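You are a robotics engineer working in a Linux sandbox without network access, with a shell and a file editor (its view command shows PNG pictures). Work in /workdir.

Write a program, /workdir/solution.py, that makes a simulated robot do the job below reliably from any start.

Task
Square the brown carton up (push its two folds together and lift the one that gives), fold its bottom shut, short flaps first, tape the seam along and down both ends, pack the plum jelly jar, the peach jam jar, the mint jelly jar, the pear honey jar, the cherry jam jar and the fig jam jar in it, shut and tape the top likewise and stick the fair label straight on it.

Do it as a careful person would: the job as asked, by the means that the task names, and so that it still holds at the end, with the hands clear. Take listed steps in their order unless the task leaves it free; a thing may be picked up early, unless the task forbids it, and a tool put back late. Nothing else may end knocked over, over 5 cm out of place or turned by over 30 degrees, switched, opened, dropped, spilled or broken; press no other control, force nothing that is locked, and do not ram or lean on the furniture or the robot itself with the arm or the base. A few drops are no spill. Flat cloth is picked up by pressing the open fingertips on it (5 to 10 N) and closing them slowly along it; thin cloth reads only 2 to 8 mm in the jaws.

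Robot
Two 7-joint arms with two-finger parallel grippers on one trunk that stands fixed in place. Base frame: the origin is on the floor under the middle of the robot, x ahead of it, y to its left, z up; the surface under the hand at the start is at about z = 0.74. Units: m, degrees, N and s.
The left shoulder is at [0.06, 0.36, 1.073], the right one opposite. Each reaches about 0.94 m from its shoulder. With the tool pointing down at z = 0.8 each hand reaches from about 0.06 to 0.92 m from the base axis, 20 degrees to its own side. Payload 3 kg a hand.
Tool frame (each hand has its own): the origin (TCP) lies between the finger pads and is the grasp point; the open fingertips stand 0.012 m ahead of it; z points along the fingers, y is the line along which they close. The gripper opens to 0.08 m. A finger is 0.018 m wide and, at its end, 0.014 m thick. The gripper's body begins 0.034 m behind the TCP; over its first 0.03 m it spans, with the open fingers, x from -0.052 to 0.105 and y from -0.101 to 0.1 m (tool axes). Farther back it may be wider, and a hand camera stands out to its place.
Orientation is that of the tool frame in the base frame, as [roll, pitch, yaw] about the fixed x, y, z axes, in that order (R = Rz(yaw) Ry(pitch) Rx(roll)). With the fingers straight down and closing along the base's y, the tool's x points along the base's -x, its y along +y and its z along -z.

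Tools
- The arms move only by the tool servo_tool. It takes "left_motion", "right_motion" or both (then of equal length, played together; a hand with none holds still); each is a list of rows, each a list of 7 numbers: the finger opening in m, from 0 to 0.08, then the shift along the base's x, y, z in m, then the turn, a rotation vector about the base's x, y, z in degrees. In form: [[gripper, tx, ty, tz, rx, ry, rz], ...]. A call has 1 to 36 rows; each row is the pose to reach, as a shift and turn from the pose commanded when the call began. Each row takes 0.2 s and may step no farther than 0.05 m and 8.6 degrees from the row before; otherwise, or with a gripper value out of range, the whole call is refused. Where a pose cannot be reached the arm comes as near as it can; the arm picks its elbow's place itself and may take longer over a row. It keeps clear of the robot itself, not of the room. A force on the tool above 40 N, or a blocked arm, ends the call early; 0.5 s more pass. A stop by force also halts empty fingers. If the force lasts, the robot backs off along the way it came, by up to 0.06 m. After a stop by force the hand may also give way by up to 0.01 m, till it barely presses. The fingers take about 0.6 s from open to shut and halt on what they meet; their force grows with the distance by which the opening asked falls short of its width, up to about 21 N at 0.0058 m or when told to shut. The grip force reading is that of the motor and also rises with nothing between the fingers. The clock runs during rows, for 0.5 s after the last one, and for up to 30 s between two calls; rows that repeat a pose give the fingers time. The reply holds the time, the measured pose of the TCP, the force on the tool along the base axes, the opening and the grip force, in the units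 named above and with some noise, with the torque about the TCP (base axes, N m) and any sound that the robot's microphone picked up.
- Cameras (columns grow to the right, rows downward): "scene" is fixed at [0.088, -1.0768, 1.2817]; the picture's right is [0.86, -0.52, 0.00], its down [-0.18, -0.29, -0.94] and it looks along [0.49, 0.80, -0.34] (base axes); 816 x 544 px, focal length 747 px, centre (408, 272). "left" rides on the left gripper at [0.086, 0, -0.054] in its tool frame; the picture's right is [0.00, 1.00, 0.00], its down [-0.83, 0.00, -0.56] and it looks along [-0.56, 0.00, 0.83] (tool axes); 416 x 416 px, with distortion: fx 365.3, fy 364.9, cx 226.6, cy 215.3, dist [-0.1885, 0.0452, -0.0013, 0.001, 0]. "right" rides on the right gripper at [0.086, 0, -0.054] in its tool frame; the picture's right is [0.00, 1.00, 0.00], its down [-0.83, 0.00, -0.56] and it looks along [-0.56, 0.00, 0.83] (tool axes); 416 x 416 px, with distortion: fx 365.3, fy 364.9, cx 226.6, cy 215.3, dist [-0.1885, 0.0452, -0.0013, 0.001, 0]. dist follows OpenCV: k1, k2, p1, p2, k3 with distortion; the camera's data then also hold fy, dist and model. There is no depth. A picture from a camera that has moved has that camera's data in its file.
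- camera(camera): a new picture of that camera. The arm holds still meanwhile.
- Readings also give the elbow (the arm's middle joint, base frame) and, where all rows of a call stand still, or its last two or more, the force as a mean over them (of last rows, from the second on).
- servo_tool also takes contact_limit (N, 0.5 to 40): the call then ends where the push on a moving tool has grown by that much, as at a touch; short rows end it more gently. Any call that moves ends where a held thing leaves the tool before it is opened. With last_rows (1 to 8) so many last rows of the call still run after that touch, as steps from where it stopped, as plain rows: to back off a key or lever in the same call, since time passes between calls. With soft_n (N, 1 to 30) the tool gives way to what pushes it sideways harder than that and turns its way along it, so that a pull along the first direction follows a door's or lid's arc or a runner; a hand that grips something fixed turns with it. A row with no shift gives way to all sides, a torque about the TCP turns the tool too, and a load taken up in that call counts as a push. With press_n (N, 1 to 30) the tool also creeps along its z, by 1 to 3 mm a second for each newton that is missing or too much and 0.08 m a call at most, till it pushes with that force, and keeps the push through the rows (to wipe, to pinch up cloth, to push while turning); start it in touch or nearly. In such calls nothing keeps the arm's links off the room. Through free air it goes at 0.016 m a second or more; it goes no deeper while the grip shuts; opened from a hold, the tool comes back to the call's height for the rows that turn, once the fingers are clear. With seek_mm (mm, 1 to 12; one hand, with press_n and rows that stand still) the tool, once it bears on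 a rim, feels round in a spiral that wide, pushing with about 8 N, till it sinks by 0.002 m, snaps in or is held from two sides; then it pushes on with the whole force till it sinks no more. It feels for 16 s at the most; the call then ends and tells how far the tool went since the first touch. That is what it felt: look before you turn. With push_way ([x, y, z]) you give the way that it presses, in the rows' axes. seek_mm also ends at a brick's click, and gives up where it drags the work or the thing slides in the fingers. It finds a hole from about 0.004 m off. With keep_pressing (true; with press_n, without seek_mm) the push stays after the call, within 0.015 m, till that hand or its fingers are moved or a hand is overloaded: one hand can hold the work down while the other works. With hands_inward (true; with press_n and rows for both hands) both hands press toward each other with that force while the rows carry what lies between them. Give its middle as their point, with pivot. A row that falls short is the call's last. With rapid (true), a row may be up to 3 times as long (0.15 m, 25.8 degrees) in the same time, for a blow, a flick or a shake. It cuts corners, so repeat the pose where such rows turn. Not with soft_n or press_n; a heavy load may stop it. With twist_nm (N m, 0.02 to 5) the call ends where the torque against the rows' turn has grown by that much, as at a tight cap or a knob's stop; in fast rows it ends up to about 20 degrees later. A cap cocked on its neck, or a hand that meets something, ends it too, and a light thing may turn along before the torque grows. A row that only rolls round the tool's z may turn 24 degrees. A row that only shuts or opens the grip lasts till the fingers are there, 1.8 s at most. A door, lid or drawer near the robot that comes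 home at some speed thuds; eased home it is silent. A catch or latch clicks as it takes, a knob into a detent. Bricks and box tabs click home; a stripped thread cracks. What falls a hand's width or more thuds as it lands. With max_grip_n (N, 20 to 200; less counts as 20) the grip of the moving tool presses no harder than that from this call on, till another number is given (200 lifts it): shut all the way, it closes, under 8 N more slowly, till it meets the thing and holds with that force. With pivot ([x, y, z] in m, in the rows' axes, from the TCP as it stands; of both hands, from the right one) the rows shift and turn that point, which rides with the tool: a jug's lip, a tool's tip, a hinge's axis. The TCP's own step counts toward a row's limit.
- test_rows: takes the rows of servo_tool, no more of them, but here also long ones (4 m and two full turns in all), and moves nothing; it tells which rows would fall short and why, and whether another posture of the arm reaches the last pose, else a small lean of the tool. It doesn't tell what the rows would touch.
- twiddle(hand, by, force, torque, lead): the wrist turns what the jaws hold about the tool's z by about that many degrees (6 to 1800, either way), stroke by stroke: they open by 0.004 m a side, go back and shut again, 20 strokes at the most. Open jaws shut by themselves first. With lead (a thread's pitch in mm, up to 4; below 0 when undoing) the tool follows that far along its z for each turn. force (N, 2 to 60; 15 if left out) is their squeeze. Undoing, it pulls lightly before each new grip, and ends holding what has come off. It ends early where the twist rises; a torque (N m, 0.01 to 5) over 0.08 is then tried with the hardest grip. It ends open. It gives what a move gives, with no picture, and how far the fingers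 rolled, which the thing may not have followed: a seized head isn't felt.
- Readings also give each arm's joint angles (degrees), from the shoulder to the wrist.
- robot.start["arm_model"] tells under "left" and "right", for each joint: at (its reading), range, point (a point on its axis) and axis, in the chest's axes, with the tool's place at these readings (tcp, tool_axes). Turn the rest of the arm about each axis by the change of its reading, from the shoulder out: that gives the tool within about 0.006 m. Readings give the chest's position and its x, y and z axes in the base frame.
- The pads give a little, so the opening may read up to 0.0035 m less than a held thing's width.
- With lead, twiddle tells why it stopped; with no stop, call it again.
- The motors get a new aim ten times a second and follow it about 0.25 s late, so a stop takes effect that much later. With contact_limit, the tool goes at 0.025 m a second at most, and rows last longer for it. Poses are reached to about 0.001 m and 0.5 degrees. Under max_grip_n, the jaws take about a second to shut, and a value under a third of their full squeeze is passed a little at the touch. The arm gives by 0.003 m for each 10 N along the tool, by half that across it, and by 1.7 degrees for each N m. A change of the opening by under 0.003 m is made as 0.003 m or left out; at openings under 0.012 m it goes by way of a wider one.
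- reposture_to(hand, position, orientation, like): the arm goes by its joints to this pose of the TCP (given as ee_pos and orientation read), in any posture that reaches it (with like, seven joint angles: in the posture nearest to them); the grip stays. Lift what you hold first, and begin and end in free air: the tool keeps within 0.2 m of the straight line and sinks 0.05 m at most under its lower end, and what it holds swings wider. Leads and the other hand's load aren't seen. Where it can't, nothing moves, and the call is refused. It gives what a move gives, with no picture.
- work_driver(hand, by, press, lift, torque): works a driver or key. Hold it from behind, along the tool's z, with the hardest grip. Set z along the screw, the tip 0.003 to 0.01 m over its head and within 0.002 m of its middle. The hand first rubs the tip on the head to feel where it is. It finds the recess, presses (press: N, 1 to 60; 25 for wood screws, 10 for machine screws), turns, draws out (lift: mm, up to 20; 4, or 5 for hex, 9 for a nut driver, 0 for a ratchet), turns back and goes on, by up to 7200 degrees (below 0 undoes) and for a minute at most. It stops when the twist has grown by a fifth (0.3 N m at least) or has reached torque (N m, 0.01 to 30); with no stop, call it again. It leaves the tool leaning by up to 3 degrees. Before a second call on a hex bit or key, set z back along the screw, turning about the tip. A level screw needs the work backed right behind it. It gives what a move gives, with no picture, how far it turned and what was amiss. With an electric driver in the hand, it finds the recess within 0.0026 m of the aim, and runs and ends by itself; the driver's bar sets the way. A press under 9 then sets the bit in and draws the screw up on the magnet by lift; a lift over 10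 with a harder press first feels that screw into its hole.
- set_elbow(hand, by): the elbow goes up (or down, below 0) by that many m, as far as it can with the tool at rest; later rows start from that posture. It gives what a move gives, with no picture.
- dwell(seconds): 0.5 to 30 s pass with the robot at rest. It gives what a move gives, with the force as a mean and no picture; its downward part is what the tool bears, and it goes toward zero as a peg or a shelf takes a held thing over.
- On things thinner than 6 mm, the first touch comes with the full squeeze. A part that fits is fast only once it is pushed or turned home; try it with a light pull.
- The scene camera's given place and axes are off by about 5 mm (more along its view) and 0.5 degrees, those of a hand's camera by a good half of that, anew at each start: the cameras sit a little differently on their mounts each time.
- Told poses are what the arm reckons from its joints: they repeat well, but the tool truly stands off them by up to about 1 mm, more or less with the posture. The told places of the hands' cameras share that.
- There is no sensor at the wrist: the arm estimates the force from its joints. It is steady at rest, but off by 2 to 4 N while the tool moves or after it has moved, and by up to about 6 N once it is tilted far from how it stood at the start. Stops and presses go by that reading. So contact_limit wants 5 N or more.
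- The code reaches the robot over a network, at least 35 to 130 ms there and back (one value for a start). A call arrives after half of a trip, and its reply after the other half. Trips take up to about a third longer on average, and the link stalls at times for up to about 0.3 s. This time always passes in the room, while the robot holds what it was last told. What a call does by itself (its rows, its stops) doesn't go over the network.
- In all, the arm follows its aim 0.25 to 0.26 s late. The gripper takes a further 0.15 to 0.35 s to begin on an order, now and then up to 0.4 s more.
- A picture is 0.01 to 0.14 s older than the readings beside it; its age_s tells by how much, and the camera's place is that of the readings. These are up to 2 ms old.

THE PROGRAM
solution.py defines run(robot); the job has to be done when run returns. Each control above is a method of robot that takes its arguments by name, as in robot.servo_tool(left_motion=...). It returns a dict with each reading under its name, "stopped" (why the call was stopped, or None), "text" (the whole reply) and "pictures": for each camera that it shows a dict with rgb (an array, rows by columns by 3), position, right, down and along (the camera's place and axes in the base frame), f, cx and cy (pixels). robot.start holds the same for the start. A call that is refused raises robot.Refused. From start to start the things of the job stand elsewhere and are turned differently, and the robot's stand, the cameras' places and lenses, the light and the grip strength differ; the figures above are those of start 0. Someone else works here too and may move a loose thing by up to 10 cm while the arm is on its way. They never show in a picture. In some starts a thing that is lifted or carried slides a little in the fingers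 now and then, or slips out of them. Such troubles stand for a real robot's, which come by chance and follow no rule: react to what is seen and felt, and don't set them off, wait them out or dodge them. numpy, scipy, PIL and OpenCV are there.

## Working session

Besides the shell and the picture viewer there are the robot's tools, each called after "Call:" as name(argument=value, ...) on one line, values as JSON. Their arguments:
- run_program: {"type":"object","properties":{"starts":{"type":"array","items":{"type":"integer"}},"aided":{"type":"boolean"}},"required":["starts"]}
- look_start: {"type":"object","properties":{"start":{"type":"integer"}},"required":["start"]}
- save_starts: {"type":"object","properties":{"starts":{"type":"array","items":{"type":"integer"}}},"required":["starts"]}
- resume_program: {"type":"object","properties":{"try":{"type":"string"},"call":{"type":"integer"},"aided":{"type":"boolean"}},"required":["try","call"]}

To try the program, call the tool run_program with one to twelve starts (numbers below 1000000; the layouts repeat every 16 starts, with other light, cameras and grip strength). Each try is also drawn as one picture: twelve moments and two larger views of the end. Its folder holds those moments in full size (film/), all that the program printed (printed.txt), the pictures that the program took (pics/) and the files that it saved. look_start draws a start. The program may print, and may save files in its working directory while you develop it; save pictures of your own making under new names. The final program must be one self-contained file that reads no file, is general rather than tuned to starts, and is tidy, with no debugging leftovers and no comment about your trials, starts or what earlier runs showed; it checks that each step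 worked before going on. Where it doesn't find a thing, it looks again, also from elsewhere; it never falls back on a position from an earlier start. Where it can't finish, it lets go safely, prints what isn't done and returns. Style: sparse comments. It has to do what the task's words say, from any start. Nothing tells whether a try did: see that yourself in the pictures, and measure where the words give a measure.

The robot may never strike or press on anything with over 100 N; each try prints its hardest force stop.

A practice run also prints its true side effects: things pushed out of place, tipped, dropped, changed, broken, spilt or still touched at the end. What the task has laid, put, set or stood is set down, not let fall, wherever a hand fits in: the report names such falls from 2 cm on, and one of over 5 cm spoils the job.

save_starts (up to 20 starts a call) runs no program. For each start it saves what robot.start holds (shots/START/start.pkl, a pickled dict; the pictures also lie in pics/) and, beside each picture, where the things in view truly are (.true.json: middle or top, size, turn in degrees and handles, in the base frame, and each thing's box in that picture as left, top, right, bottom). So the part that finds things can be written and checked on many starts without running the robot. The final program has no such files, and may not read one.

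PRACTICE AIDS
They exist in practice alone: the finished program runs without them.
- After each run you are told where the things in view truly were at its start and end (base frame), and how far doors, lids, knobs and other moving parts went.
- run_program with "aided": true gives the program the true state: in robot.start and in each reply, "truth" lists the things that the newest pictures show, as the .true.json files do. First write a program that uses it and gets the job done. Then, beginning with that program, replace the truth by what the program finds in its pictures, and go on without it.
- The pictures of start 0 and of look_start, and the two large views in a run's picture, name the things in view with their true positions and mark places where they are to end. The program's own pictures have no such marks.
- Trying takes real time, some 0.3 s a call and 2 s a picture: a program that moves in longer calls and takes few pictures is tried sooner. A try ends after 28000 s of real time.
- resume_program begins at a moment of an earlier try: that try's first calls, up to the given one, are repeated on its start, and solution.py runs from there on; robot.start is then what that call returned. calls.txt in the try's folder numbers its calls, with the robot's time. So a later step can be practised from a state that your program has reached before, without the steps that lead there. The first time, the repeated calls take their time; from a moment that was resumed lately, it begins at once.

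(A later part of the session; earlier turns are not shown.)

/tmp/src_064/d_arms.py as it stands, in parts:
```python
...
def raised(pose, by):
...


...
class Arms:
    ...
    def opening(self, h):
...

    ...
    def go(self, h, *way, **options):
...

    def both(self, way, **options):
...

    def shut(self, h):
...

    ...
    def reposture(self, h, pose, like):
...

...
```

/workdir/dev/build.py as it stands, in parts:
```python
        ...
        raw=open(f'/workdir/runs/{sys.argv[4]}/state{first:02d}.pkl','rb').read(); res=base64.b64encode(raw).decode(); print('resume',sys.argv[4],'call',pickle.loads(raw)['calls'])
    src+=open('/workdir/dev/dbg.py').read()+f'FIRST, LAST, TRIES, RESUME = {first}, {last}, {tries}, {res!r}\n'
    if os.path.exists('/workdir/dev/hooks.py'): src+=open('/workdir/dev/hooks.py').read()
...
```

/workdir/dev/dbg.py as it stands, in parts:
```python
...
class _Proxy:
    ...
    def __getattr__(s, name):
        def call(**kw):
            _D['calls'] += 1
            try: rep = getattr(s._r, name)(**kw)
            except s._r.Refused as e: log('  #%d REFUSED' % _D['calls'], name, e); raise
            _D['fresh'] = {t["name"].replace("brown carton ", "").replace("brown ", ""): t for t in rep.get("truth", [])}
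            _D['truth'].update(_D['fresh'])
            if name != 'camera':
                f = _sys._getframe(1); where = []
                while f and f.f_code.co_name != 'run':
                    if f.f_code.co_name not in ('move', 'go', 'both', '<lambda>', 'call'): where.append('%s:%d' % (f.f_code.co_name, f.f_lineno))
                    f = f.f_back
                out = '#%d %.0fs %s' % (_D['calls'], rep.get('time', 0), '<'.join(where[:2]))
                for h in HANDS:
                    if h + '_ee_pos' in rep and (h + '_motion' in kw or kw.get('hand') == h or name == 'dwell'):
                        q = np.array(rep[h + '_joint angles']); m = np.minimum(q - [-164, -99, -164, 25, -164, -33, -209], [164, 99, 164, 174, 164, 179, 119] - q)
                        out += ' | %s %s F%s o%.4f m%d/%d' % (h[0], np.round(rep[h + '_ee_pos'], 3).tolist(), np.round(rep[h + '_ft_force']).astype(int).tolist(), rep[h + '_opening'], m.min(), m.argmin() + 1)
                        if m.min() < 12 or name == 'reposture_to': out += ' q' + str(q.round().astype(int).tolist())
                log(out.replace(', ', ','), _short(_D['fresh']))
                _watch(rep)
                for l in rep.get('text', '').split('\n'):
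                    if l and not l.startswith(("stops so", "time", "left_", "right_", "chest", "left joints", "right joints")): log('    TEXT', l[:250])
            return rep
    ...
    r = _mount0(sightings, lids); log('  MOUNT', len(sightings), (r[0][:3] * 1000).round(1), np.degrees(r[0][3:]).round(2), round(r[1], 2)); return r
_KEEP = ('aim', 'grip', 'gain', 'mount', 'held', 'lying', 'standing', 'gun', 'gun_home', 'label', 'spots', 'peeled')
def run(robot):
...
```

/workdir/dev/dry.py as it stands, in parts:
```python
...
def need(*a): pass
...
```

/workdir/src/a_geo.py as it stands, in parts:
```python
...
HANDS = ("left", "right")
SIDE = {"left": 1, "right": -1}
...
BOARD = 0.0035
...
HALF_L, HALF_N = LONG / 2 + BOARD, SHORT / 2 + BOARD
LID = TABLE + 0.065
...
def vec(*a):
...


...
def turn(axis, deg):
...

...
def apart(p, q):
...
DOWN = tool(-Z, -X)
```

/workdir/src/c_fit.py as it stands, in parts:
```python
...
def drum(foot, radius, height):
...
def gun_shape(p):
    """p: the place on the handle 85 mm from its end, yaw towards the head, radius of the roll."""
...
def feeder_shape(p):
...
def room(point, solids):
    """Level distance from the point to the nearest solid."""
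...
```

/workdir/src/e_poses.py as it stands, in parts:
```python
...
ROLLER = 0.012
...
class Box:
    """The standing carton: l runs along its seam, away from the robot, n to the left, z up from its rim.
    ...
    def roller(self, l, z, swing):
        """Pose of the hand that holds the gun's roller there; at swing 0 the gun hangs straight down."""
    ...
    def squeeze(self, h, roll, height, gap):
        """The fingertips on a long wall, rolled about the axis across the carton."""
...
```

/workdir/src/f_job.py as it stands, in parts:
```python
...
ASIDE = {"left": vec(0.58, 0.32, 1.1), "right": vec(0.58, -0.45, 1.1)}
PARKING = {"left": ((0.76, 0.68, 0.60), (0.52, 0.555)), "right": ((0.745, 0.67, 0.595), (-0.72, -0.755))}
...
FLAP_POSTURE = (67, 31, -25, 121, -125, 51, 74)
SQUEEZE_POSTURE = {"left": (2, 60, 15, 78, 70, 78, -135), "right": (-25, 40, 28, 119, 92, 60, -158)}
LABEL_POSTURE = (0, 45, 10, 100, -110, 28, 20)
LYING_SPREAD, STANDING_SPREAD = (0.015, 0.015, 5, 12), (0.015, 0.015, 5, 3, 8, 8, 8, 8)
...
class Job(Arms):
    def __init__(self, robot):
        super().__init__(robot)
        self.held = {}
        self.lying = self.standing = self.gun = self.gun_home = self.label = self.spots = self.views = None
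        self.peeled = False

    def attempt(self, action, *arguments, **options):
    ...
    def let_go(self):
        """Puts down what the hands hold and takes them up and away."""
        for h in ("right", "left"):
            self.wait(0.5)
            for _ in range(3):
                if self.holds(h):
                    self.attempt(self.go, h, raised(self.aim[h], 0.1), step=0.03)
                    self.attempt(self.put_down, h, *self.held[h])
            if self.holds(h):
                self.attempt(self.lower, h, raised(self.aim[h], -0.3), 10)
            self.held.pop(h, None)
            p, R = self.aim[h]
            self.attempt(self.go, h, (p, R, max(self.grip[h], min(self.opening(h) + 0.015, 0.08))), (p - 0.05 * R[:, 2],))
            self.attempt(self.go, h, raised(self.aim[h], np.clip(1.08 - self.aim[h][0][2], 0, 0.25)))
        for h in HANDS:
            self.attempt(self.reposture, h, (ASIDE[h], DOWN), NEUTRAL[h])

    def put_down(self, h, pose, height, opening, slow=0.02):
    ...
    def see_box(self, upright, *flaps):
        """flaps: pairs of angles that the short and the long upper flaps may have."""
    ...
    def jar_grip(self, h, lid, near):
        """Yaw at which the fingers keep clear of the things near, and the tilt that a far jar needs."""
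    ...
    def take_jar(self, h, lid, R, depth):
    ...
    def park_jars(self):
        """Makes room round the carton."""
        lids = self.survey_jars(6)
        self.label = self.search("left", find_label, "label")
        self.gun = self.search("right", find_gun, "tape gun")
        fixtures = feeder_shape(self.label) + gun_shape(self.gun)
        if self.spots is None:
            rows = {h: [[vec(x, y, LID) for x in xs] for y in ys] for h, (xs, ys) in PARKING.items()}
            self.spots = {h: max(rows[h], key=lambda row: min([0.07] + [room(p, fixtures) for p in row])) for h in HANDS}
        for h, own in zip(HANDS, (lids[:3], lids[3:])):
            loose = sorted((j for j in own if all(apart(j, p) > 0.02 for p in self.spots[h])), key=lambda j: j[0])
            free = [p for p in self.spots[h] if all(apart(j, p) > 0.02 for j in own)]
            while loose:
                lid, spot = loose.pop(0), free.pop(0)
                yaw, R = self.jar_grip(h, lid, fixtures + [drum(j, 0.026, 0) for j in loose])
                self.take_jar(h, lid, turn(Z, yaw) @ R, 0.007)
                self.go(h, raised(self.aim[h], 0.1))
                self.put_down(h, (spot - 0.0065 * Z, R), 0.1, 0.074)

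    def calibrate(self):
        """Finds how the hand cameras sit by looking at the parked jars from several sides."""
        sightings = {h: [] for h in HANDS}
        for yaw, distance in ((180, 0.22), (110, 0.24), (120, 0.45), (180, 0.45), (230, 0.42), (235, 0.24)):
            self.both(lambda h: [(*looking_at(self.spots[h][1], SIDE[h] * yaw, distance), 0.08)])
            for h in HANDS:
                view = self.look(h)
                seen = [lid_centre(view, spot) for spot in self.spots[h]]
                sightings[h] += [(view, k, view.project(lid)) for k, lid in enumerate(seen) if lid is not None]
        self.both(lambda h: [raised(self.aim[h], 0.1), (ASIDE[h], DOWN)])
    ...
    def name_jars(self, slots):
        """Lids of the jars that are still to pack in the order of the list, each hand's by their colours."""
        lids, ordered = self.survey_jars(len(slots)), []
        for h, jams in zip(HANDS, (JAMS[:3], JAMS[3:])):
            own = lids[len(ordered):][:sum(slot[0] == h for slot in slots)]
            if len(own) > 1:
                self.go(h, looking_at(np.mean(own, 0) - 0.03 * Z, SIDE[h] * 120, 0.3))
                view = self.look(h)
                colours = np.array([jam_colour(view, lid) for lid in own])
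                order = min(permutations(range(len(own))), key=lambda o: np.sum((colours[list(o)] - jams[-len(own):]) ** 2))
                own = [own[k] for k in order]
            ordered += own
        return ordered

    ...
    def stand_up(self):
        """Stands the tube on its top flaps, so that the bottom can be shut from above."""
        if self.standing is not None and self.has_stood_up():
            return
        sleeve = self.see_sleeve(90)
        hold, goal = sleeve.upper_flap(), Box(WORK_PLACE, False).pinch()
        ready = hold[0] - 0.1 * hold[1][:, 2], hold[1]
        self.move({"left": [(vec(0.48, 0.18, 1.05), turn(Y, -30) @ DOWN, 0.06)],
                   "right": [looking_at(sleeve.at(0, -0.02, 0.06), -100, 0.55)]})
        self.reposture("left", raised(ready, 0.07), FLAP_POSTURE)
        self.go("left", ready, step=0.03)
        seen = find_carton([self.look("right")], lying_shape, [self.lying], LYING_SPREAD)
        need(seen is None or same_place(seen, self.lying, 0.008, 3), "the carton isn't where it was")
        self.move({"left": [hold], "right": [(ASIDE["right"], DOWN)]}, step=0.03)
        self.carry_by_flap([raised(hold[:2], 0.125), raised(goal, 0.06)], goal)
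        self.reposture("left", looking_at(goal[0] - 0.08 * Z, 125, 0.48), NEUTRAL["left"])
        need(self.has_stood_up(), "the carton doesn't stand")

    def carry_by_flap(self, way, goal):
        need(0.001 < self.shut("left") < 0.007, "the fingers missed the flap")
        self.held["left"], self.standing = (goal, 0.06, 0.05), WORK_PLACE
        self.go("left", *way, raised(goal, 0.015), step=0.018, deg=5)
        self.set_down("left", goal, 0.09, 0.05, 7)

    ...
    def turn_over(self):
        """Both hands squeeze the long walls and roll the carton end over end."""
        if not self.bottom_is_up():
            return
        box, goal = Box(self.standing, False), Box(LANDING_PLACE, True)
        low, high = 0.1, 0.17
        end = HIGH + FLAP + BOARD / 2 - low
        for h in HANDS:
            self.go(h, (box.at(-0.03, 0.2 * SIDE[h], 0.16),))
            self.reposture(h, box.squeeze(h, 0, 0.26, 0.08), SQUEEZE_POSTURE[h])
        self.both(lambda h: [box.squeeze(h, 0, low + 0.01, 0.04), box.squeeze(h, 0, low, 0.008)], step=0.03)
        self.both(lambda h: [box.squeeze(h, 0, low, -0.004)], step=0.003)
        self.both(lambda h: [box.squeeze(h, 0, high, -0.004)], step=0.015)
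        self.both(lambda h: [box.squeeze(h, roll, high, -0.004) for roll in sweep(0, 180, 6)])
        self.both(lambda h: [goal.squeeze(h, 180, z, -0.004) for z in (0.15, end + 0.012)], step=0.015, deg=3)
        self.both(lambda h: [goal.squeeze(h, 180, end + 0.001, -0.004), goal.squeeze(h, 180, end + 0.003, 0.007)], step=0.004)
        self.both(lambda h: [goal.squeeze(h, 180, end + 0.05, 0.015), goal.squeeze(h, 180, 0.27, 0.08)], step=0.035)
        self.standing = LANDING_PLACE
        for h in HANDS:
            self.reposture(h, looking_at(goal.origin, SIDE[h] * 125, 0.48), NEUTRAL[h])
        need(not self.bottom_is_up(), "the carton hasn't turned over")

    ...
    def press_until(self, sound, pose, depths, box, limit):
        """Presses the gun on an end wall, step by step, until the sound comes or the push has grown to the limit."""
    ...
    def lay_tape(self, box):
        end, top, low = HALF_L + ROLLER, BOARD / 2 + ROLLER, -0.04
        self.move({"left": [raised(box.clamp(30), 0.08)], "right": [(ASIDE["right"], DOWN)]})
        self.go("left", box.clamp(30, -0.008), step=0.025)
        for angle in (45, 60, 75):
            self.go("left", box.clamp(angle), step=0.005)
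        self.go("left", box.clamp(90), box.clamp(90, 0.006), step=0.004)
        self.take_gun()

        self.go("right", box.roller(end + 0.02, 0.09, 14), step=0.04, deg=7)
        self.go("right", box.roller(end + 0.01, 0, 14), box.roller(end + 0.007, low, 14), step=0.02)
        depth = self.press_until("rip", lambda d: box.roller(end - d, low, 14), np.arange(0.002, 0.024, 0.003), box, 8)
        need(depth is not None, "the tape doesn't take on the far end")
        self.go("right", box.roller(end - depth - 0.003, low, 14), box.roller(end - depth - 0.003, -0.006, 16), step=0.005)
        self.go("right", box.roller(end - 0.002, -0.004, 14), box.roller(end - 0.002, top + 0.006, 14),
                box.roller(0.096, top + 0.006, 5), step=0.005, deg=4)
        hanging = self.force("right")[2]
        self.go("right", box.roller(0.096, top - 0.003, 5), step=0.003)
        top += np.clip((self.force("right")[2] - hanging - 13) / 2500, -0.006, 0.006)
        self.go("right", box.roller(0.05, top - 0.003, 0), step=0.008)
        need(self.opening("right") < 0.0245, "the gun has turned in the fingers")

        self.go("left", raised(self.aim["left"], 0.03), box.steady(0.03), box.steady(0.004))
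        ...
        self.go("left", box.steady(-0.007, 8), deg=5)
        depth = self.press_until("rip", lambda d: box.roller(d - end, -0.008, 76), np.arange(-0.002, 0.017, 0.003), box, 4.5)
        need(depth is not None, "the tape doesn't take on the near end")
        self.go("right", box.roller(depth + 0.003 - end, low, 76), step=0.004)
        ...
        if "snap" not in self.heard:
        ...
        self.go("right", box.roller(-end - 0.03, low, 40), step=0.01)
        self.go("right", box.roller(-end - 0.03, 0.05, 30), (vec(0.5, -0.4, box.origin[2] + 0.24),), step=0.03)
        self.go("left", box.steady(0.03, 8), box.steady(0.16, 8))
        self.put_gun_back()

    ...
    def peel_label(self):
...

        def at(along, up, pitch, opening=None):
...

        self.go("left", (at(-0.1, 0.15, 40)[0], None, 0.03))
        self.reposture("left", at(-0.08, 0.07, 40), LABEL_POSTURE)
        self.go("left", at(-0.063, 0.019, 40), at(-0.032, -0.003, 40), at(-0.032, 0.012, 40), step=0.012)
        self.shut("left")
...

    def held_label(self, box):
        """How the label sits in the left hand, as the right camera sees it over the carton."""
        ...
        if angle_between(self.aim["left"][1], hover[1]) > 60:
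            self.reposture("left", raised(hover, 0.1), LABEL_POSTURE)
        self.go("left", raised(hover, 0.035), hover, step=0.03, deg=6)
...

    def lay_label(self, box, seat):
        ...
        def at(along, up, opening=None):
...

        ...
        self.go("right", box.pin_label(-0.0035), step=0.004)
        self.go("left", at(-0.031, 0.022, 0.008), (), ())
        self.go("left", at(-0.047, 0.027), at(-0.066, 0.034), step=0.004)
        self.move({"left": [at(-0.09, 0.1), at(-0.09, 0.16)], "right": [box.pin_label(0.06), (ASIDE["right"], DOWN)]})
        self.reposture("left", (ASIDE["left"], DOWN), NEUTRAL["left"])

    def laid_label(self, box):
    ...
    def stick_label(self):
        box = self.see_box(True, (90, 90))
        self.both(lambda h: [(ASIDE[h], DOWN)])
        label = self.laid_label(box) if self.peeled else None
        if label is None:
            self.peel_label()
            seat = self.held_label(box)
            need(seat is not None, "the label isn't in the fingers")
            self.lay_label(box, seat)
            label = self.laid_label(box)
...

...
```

```bash
cd /workdir; cp -r src /tmp/src_065; python - <<'E'
import re
p='/workdir/src/f_job.py'; s=open(p).read()
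def rep(a,b):
    global s
    assert s.count(a)==1,(s.count(a),a); s=s.replace(a,b)
rep('''LABEL_POSTURE = (0, 45, 10, 100, -110, 28, 20)''','''LABEL_POSTURE = (-52, 64, 56, 110, -115, 32, -25)''')
rep('''        self.peeled = False
''','''        self.peeled = self.nipped = False
''')
rep('''            self.attempt(self.go, h, (p, R, max(self.grip[h], min(self.opening(h) + 0.015, 0.08))), (p - 0.05 * R[:, 2],))
''','''            opening = 0.0 if h == "left" and self.nipped else max(self.grip[h], min(self.opening(h) + 0.015, 0.08))
            self.attempt(self.go, h, (p, R, opening), (p - 0.05 * R[:, 2],))
''')
rep('''        fixtures = feeder_shape(self.label) + gun_shape(self.gun)
        if self.spots is None:
            rows = {h: [[vec(x, y, LID) for x in xs] for y in ys] for h, (xs, ys) in PARKING.items()}
            self.spots = {h: max(rows[h], key=lambda row: min([0.07] + [room(p, fixtures) for p in row])) for h in HANDS}
        for h, own in zip(HANDS, (lids[:3], lids[3:])):
            loose = sorted((j for j in own if all(apart(j, p) > 0.02 for p in self.spots[h])), key=lambda j: j[0])
            free = [p for p in self.spots[h] if all(apart(j, p) > 0.02 for j in own)]
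            while loose:
                lid, spot = loose.pop(0), free.pop(0)
                yaw, R = self.jar_grip(h, lid, fixtures + [drum(j, 0.026, 0) for j in loose])
                self.take_jar(h, lid, turn(Z, yaw) @ R, 0.007)
                self.go(h, raised(self.aim[h], 0.1))
                self.put_down(h, (spot - 0.0065 * Z, R), 0.1, 0.074)
''','''        if self.spots is None:
            rows = {h: [[vec(x, y, LID) for x in xs] for y in ys] for h, (xs, ys) in PARKING.items()}
            self.spots = {h: max(rows[h], key=lambda row: min(0.07, *(room(p, self.fixtures()) for p in row))) for h in HANDS}
        self.park("left", lids[:3])
        self.park("right", lids[3:])

    def fixtures(self):
        return feeder_shape(self.label) + gun_shape(self.gun)

    def park(self, h, lids):
        """Moves the jars that are off the hand's parking spots on to free ones; returns where all of them stand."""
        lids = sorted(lids, key=lambda lid: lid[0])
        for k, lid in enumerate(lids):
            if all(apart(lid, spot) > 0.015 for spot in self.spots[h]):
                others = [drum(other, 0.026, 0) for other in lids if other is not lid]
                yaw, R = self.jar_grip(h, lid, self.fixtures() + others)
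                self.take_jar(h, lid, turn(Z, yaw) @ R, 0.007)
                lids[k] = max(self.spots[h], key=lambda spot: min(room(spot, others), 0.04))
                self.go(h, raised(self.aim[h], 0.1))
                self.put_down(h, (lids[k] - 0.0065 * Z, R), 0.1, 0.074)
        return lids
''')
rep('''            own = lids[len(ordered):][:sum(slot[0] == h for slot in slots)]
''','''            own = self.park(h, lids[len(ordered):][:sum(slot[0] == h for slot in slots)])
''')
rep('''(vec(0.48, 0.18, 1.05), turn(Y, -30) @ DOWN, 0.06)''','''(vec(0.48, 0.18, 1.1), turn(Y, -30) @ DOWN, 0.06)''')
rep('''raised(ready, 0.07), FLAP_POSTURE''','''raised(ready, 0.18), FLAP_POSTURE''')
rep('''            self.go(h, (box.at(-0.03, 0.2 * SIDE[h], 0.16),))
            self.reposture(h, box.squeeze(h, 0, 0.26, 0.08), SQUEEZE_POSTURE[h])''','''            self.go(h, (box.at(-0.03, 0.2 * SIDE[h], 0.2),))
            self.reposture(h, box.squeeze(h, 0, 0.34, 0.08), SQUEEZE_POSTURE[h])''')
rep('''goal.squeeze(h, 180, 0.27, 0.08)''','''goal.squeeze(h, 180, 0.32, 0.08)''')
rep('''        end, top, low = HALF_L + ROLLER, BOARD / 2 + ROLLER, -0.04
''','''        end, top, first, low = HALF_L + ROLLER, BOARD / 2 + ROLLER, -0.034, -0.04
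''')
rep('''box.roller(end + 0.007, low, 14), step=0.02)
        depth = self.press_until("rip", lambda d: box.roller(end - d, low, 14), np.arange(0.002, 0.024, 0.003), box, 8)''','''box.roller(end + 0.007, first, 14), step=0.02)
        depth = self.press_until("rip", lambda d: box.roller(end - d, first, 14), np.arange(0.002, 0.024, 0.003), box, 8)''')
rep('''        self.go("right", box.roller(end - depth - 0.003, low, 14), box.roller(end - depth - 0.003, -0.006, 16), step=0.005)
''','''        self.go("right", *[box.roller(end - depth - 0.003, z, swing) for z, swing in ((first, 14), (low, 14), (-0.006, 16))],
                step=0.005)
''')
rep('''        self.go("right", box.roller(-end - 0.03, 0.05, 30), (vec(0.5, -0.4, box.origin[2] + 0.24),), step=0.03)
''','''        p, R = box.roller(-end - 0.03, 0, 34)
        self.go("right", (p - 0.13 * box.n, R), (vec(0.52, -0.4, box.origin[2] + 0.24),), step=0.03)
''')
rep('''        self.go("left", (at(-0.1, 0.15, 40)[0], None, 0.03))
        self.reposture("left", at(-0.08, 0.07, 40), LABEL_POSTURE)
''','''        self.go("left", (at(-0.06, 0.24, 40)[0], None, 0.03))
        self.reposture("left", at(-0.04, 0.17, 40), LABEL_POSTURE)
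        self.go("left", at(-0.08, 0.07, 40), step=0.03)
''')
rep('''        self.shut("left")
        self.go("left", at(-0.033''','''        self.shut("left")
        self.nipped = True
        self.go("left", at(-0.033''')
rep('''            self.reposture("left", raised(hover, 0.1), LABEL_POSTURE)''','''            self.reposture("left", raised(hover, 0.15), LABEL_POSTURE)''')
rep('''        self.go("left", at(-0.031, 0.022, 0.008), (), ())
''','''        self.nipped = False
        self.go("left", at(-0.031, 0.022, 0.008), (), ())
''')
rep('''at(-0.09, 0.16)]''','''at(-0.09, 0.2)]''')
rep('''        box = self.see_box(True, (90, 90))
        self.both(lambda h: [(ASIDE[h], DOWN)])
        label = self.laid_label(box) if self.peeled else None
        if label is None:
            self.peel_label()
            seat = self.held_label(box)
            need(seat is not None, "the label isn't in the fingers")
''','''        box, label = Box(self.standing, True), None
        if not self.nipped:
            box = self.see_box(True, (90, 90))
            self.both(lambda h: [(ASIDE[h], DOWN)])
            label = self.laid_label(box) if self.peeled else None
            if label is None:
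                self.peel_label()
        if label is None:
            seat = self.held_label(box)
            self.nipped = seat is not None
            need(self.nipped, "the label isn't in the fingers")
''')
open(p,'w').write(s)
p='/workdir/dev/dbg.py'; s=open(p).read()
rep("'spots', 'peeled')","'spots', 'peeled', 'nipped')")
rep("if m.min() < 12 or name == 'reposture_to': out","if m.min() < 12 or name == 'reposture_to' or 'lay_tape' in out: out")
open(p,'w').write(s)
E
for L in 0 5 1 9; do python dev/dry.py $L | cut -c1-330; done
```

```text
0 making room round the  t=90 {'left': (23, 6, 69, [-38, 32, 25, 135, 30, -10, -50]), 'right': (35, 4, 69, [-25, 62, -4, 60, 4, 57, -29])}
1 checking the hand came t=104 {'left': (40, 4, 186, [-16, 14, 0, 134, 19, 15, -33]), 'right': (34, 4, 186, [-45, 36, 2, 59, -1, 85, -103])}
2 squaring the carton t=182 {'left': (2, 7, 267, [87, 37, -52, 125, -69, 2, 117]), 'right': (25, 7, 269, [21, 34, -4, 100, 20, 44, 94])}
3 standing it bottom up t=212 {'left': (24, 4, 303, [56, -32, -29, 150, -47, 40, 59]), 'right': (54, 4, 309, [11, -5, -20, 120, -2, 65, -8])}
4 folding the short bott t=238 {'left': (59, 6, 338, [26, 32, 16, 112, -8, 26, -53]), 'right': (22, 4, 338, [11, 62, 9, 47, 4, 74, -67])}
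5 folding the long botto t=257 {'left': (53, 4, 352, [15, 34, 18, 78, 15, 62, -75]), 'right': (60, 4, 348, [6, 18, 5, 114, 31, 45, -93])}
6 taping the bottom t=343 {'left': (24, 4, 517, [15, 49, 30, 49, -15, 83, -61]), 'right': (10, 4, 505, [54, -7, -26, 164, 138, 67, -64]), 'gun': (0.207, [0.63, -0.09, 1.09])}
7 turning the carton ove t=383 {'left': (31, 2, 376, [14, 68, 15, 69, 82, 66, 45]), 'right': (48, 2, 376, [-25, 51, 18, 103, 74, 72, 30])}
8 opening the top t=428 {'left': (29, 4, 327, [31, 53, 10, 54, -6, 73, 30]), 'right': (34, 4, 390, [10, 63, 9, 59, -2, 43, -69])}
9 packing the jars t=559 {'left': (21, 4, 211, [32, 58, 16, 46, -14, 77, -55]), 'right': (34, 4, 209, [-20, 51, -14, 59, 11, 71, -32])}
10 shutting the top t=598 {'left': (49, 2, 403, [35, 50, -6, 79, 25, 47, -83]), 'right': (40, 4, 400, [9, 47, 4, 65, 11, 58, -76])}
11 taping the top t=684 {'left': (36, 4, 517, [20, 46, 17, 61, -5, 71, -65]), 'right': (13, 4, 505, [7, 8, 19, 161, 137, 74, -66]), 'gun': (0.194, [0.62, -0.09, 1.02])}
12 sticking the label on t=760 {'left': (15, 4, 533, [8, 52, 1, 40, -1, 88, 9]), 'right': (24, 4, 566, [-5, 69, 64, 49, -45, 98, -134])}
calls 355
0 making room round the  t=91 {'left': (11, 6, 70, [-45, 36, 26, 139, -1, -22, -27]), 'right': (35, 4, 69, [-25, 62, -4, 60, 4, 57, -30])}
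1 checking the hand came t=105 {'left': (35, 6, 186, [-57, 18, 37, 139, -12, 2, -12]), 'right': (34, 4, 186, [-45, 36, 3, 59, -2, 85, -103])}
2 squaring the carton t=184 {'left': (13, 2, 268, [-79, -86, 127, 106, 47, -6, 46]), 'right': (25, 7, 269, [4, 32, 9, 104, 11, 42, 94])}
3 standing it bottom up t=214 {'left': (24, 3, 303, [-111, 37, 140, 149, -56, 46, 65]), 'right': (54, 4, 309, [12, -5, -22, 120, -2, 65, -8])}
4 folding the short bott t=239 {'left': (59, 6, 338, [26, 32, 16, 112, -8, 26, -53]), 'right': (22, 4, 338, [13, 63, 5, 47, 8, 74, -69])}
5 folding the long botto t=258 {'left': (53, 4, 352, [15, 34, 18, 78, 15, 62, -75]), 'right': (60, 4, 348, [8, 18, 3, 114, 31, 45, -93])}
6 taping the bottom t=345 {'left': (24, 4, 517, [15, 49, 30, 49, -15, 83, -61]), 'right': (10, 4, 505, [52, -7, -24, 164, 139, 67, -64]), 'gun': (0.207, [0.63, -0.09, 1.09])}
7 turning the carton ove t=385 {'left': (31, 2, 376, [14, 68, 15, 69, 82, 66, 45]), 'right': (48, 2, 376, [-25, 51, 18, 103, 74, 72, 30])}
8 opening the top t=430 {'left': (29, 4, 327, [31, 53, 10, 54, -6, 73, 30]), 'right': (34, 4, 390, [10, 63, 9, 59, -2, 43, -69])}
9 packing the jars t=561 {'left': (21, 4, 211, [32, 58, 16, 46, -14, 77, -55]), 'right': (34, 4, 209, [-20, 51, -14, 59, 11, 71, -32])}
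10 shutting the top t=600 {'left': (49, 2, 403, [35, 50, -6, 79, 25, 47, -83]), 'right': (40, 4, 400, [9, 47, 4, 65, 11, 58, -76])}
11 taping the top t=687 {'left': (36, 4, 517, [20, 46, 17, 61, -5, 71, -65]), 'right': (13, 4, 505, [3, 8, 23, 161, 137, 74, -66]), 'gun': (0.194, [0.62, -0.09, 1.02])}
12 sticking the label on t=763 {'left': (25, 2, 536, [-43, 74, 51, 85, -111, 8, -41]), 'right': (24, 4, 566, [-5, 69, 64, 49, -44, 98, -134])}
calls 355
0 making room round the  t=91 {'left': (6, 6, 69, [-48, 38, 28, 139, -3, -27, -28]), 'right': (35, 4, 69, [-26, 62, -4, 60, 4, 57, -29])}
1 checking the hand came t=105 {'left': (30, 6, 186, [-55, 18, 37, 140, 0, -3, -22]), 'right': (34, 4, 186, [-46, 36, 3, 59, -2, 85, -103])}
2 squaring the carton t=182 {'left': (2, 7, 267, [87, 37, -52, 125, -69, 2, 117]), 'right': (25, 7, 269, [-2, 33, 13, 105, 7, 41, 94])}
3 standing it bottom up t=212 {'left': (24, 4, 303, [56, -32, -29, 150, -47, 40, 59]), 'right': (54, 4, 309, [13, -5, -22, 120, -2, 65, -8])}
4 folding the short bott t=238 {'left': (59, 6, 338, [26, 32, 16, 112, -8, 26, -53]), 'right': (22, 4, 338, [11, 62, 8, 47, 6, 74, -68])}
5 folding the long botto t=257 {'left': (53, 4, 352, [15, 34, 18, 78, 15, 62, -75]), 'right': (60, 4, 348, [8, 18, 3, 114, 32, 45, -93])}
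6 taping the bottom t=343 {'left': (24, 4, 517, [15, 49, 30, 49, -15, 83, -61]), 'right': (10, 4, 505, [53, -7, -25, 164, 138, 67, -64]), 'gun': (0.207, [0.63, -0.09, 1.09])}
7 turning the carton ove t=383 {'left': (31, 2, 376, [14, 68, 15, 69, 82, 66, 45]), 'right': (48, 2, 376, [-25, 51, 18, 103, 74, 72, 30])}
8 opening the top t=428 {'left': (29, 4, 327, [31, 53, 10, 54, -6, 73, 30]), 'right': (34, 4, 390, [10, 63, 9, 59, -2, 43, -69])}
9 packing the jars t=559 {'left': (21, 4, 211, [32, 58, 16, 46, -14, 77, -55]), 'right': (34, 4, 209, [-20, 51, -14, 59, 11, 71, -32])}
10 shutting the top t=598 {'left': (49, 2, 403, [35, 50, -6, 79, 25, 47, -83]), 'right': (40, 4, 400, [9, 47, 4, 65, 11, 58, -76])}
11 taping the top t=684 {'left': (36, 4, 517, [20, 46, 17, 61, -5, 71, -65]), 'right': (13, 4, 505, [3, 8, 22, 161, 137, 74, -66]), 'gun': (0.194, [0.62, -0.09, 1.02])}
12 sticking the label on t=760 {'left': (12, 5, 536, [-80, 74, 65, 132, -152, 28, -13]), 'right': (24, 4, 566, [-5, 69, 63, 49, -43, 98, -134])}
calls 355
0 making room round the  t=91 {'left': (35, 2, 150, [13, 64, 4, 63, -5, 36, 2]), 'right': (35, 4, 69, [-26, 62, -3, 60, 4, 57, -29])}
1 checking the hand came t=104 {'left': (45, 4, 186, [-19, 14, 3, 129, 6, 25, -21]), 'right': (34, 4, 186, [-46, 36, 3, 59, -2, 85, -103])}
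2 squaring the carton t=183 {'left': (2, 7, 267, [87, 37, -52, 125, -69, 2, 117]), 'right': (25, 7, 269, [-2, 33, 13, 105, 7, 41, 94])}
3 standing it bottom up t=213 {'left': (24, 4, 303, [56, -32, -29, 150, -47, 40, 59]), 'right': (54, 4, 309, [12, -5, -22, 120, -2, 65, -8])}
4 folding the short bott t=239 {'left': (59, 6, 338, [26, 32, 16, 112, -8, 26, -53]), 'right': (22, 4, 338, [12, 63, 5, 47, 8, 74, -69])}
5 folding the long botto t=258 {'left': (53, 4, 352, [15, 34, 18, 78, 15, 62, -75]), 'right': (60, 4, 348, [7, 18, 4, 114, 31, 45, -93])}
6 taping the bottom t=344 {'left': (24, 4, 517, [15, 49, 30, 49, -15, 83, -61]), 'right': (10, 4, 505, [54, -7, -26, 164, 138, 67, -64]), 'gun': (0.207, [0.63, -0.09, 1.09])}
7 turning the carton ove t=384 {'left': (31, 2, 376, [14, 68, 15, 69, 82, 66, 45]), 'right': (48, 2, 376, [-25, 51, 18, 103, 74, 72, 30])}
8 opening the top t=429 {'left': (29, 4, 327, [31, 53, 10, 54, -6, 73, 30]), 'right': (34, 4, 390, [10, 63, 9, 59, -2, 43, -69])}
9 packing the jars t=560 {'left': (21, 4, 211, [32, 58, 16, 46, -14, 77, -55]), 'right': (34, 4, 209, [-20, 51, -14, 59, 11, 71, -32])}
10 shutting the top t=599 {'left': (49, 2, 403, [35, 50, -6, 79, 25, 47, -83]), 'right': (40, 4, 400, [9, 47, 4, 65, 11, 58, -76])}
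11 taping the top t=685 {'left': (36, 4, 517, [20, 46, 17, 61, -5, 71, -65]), 'right': (13, 4, 505, [5, 8, 21, 161, 137, 74, -66]), 'gun': (0.194, [0.62, -0.09, 1.02])}
12 sticking the label on t=761 {'left': (23, 5, 536, [-52, 57, 59, 117, -141, 37, 15]), 'right': (24, 4, 566, [-5, 69, 64, 49, -45, 98, -134])}
calls 355
```

```bash
cd /workdir; sed -i 's/at(-0.06, 0.24, 40)\[0\]/at(-0.1, 0.24, 40)[0]/' src/f_job.py; python dev/build.py 0 12 12
```

```text
built 1460 lines
```

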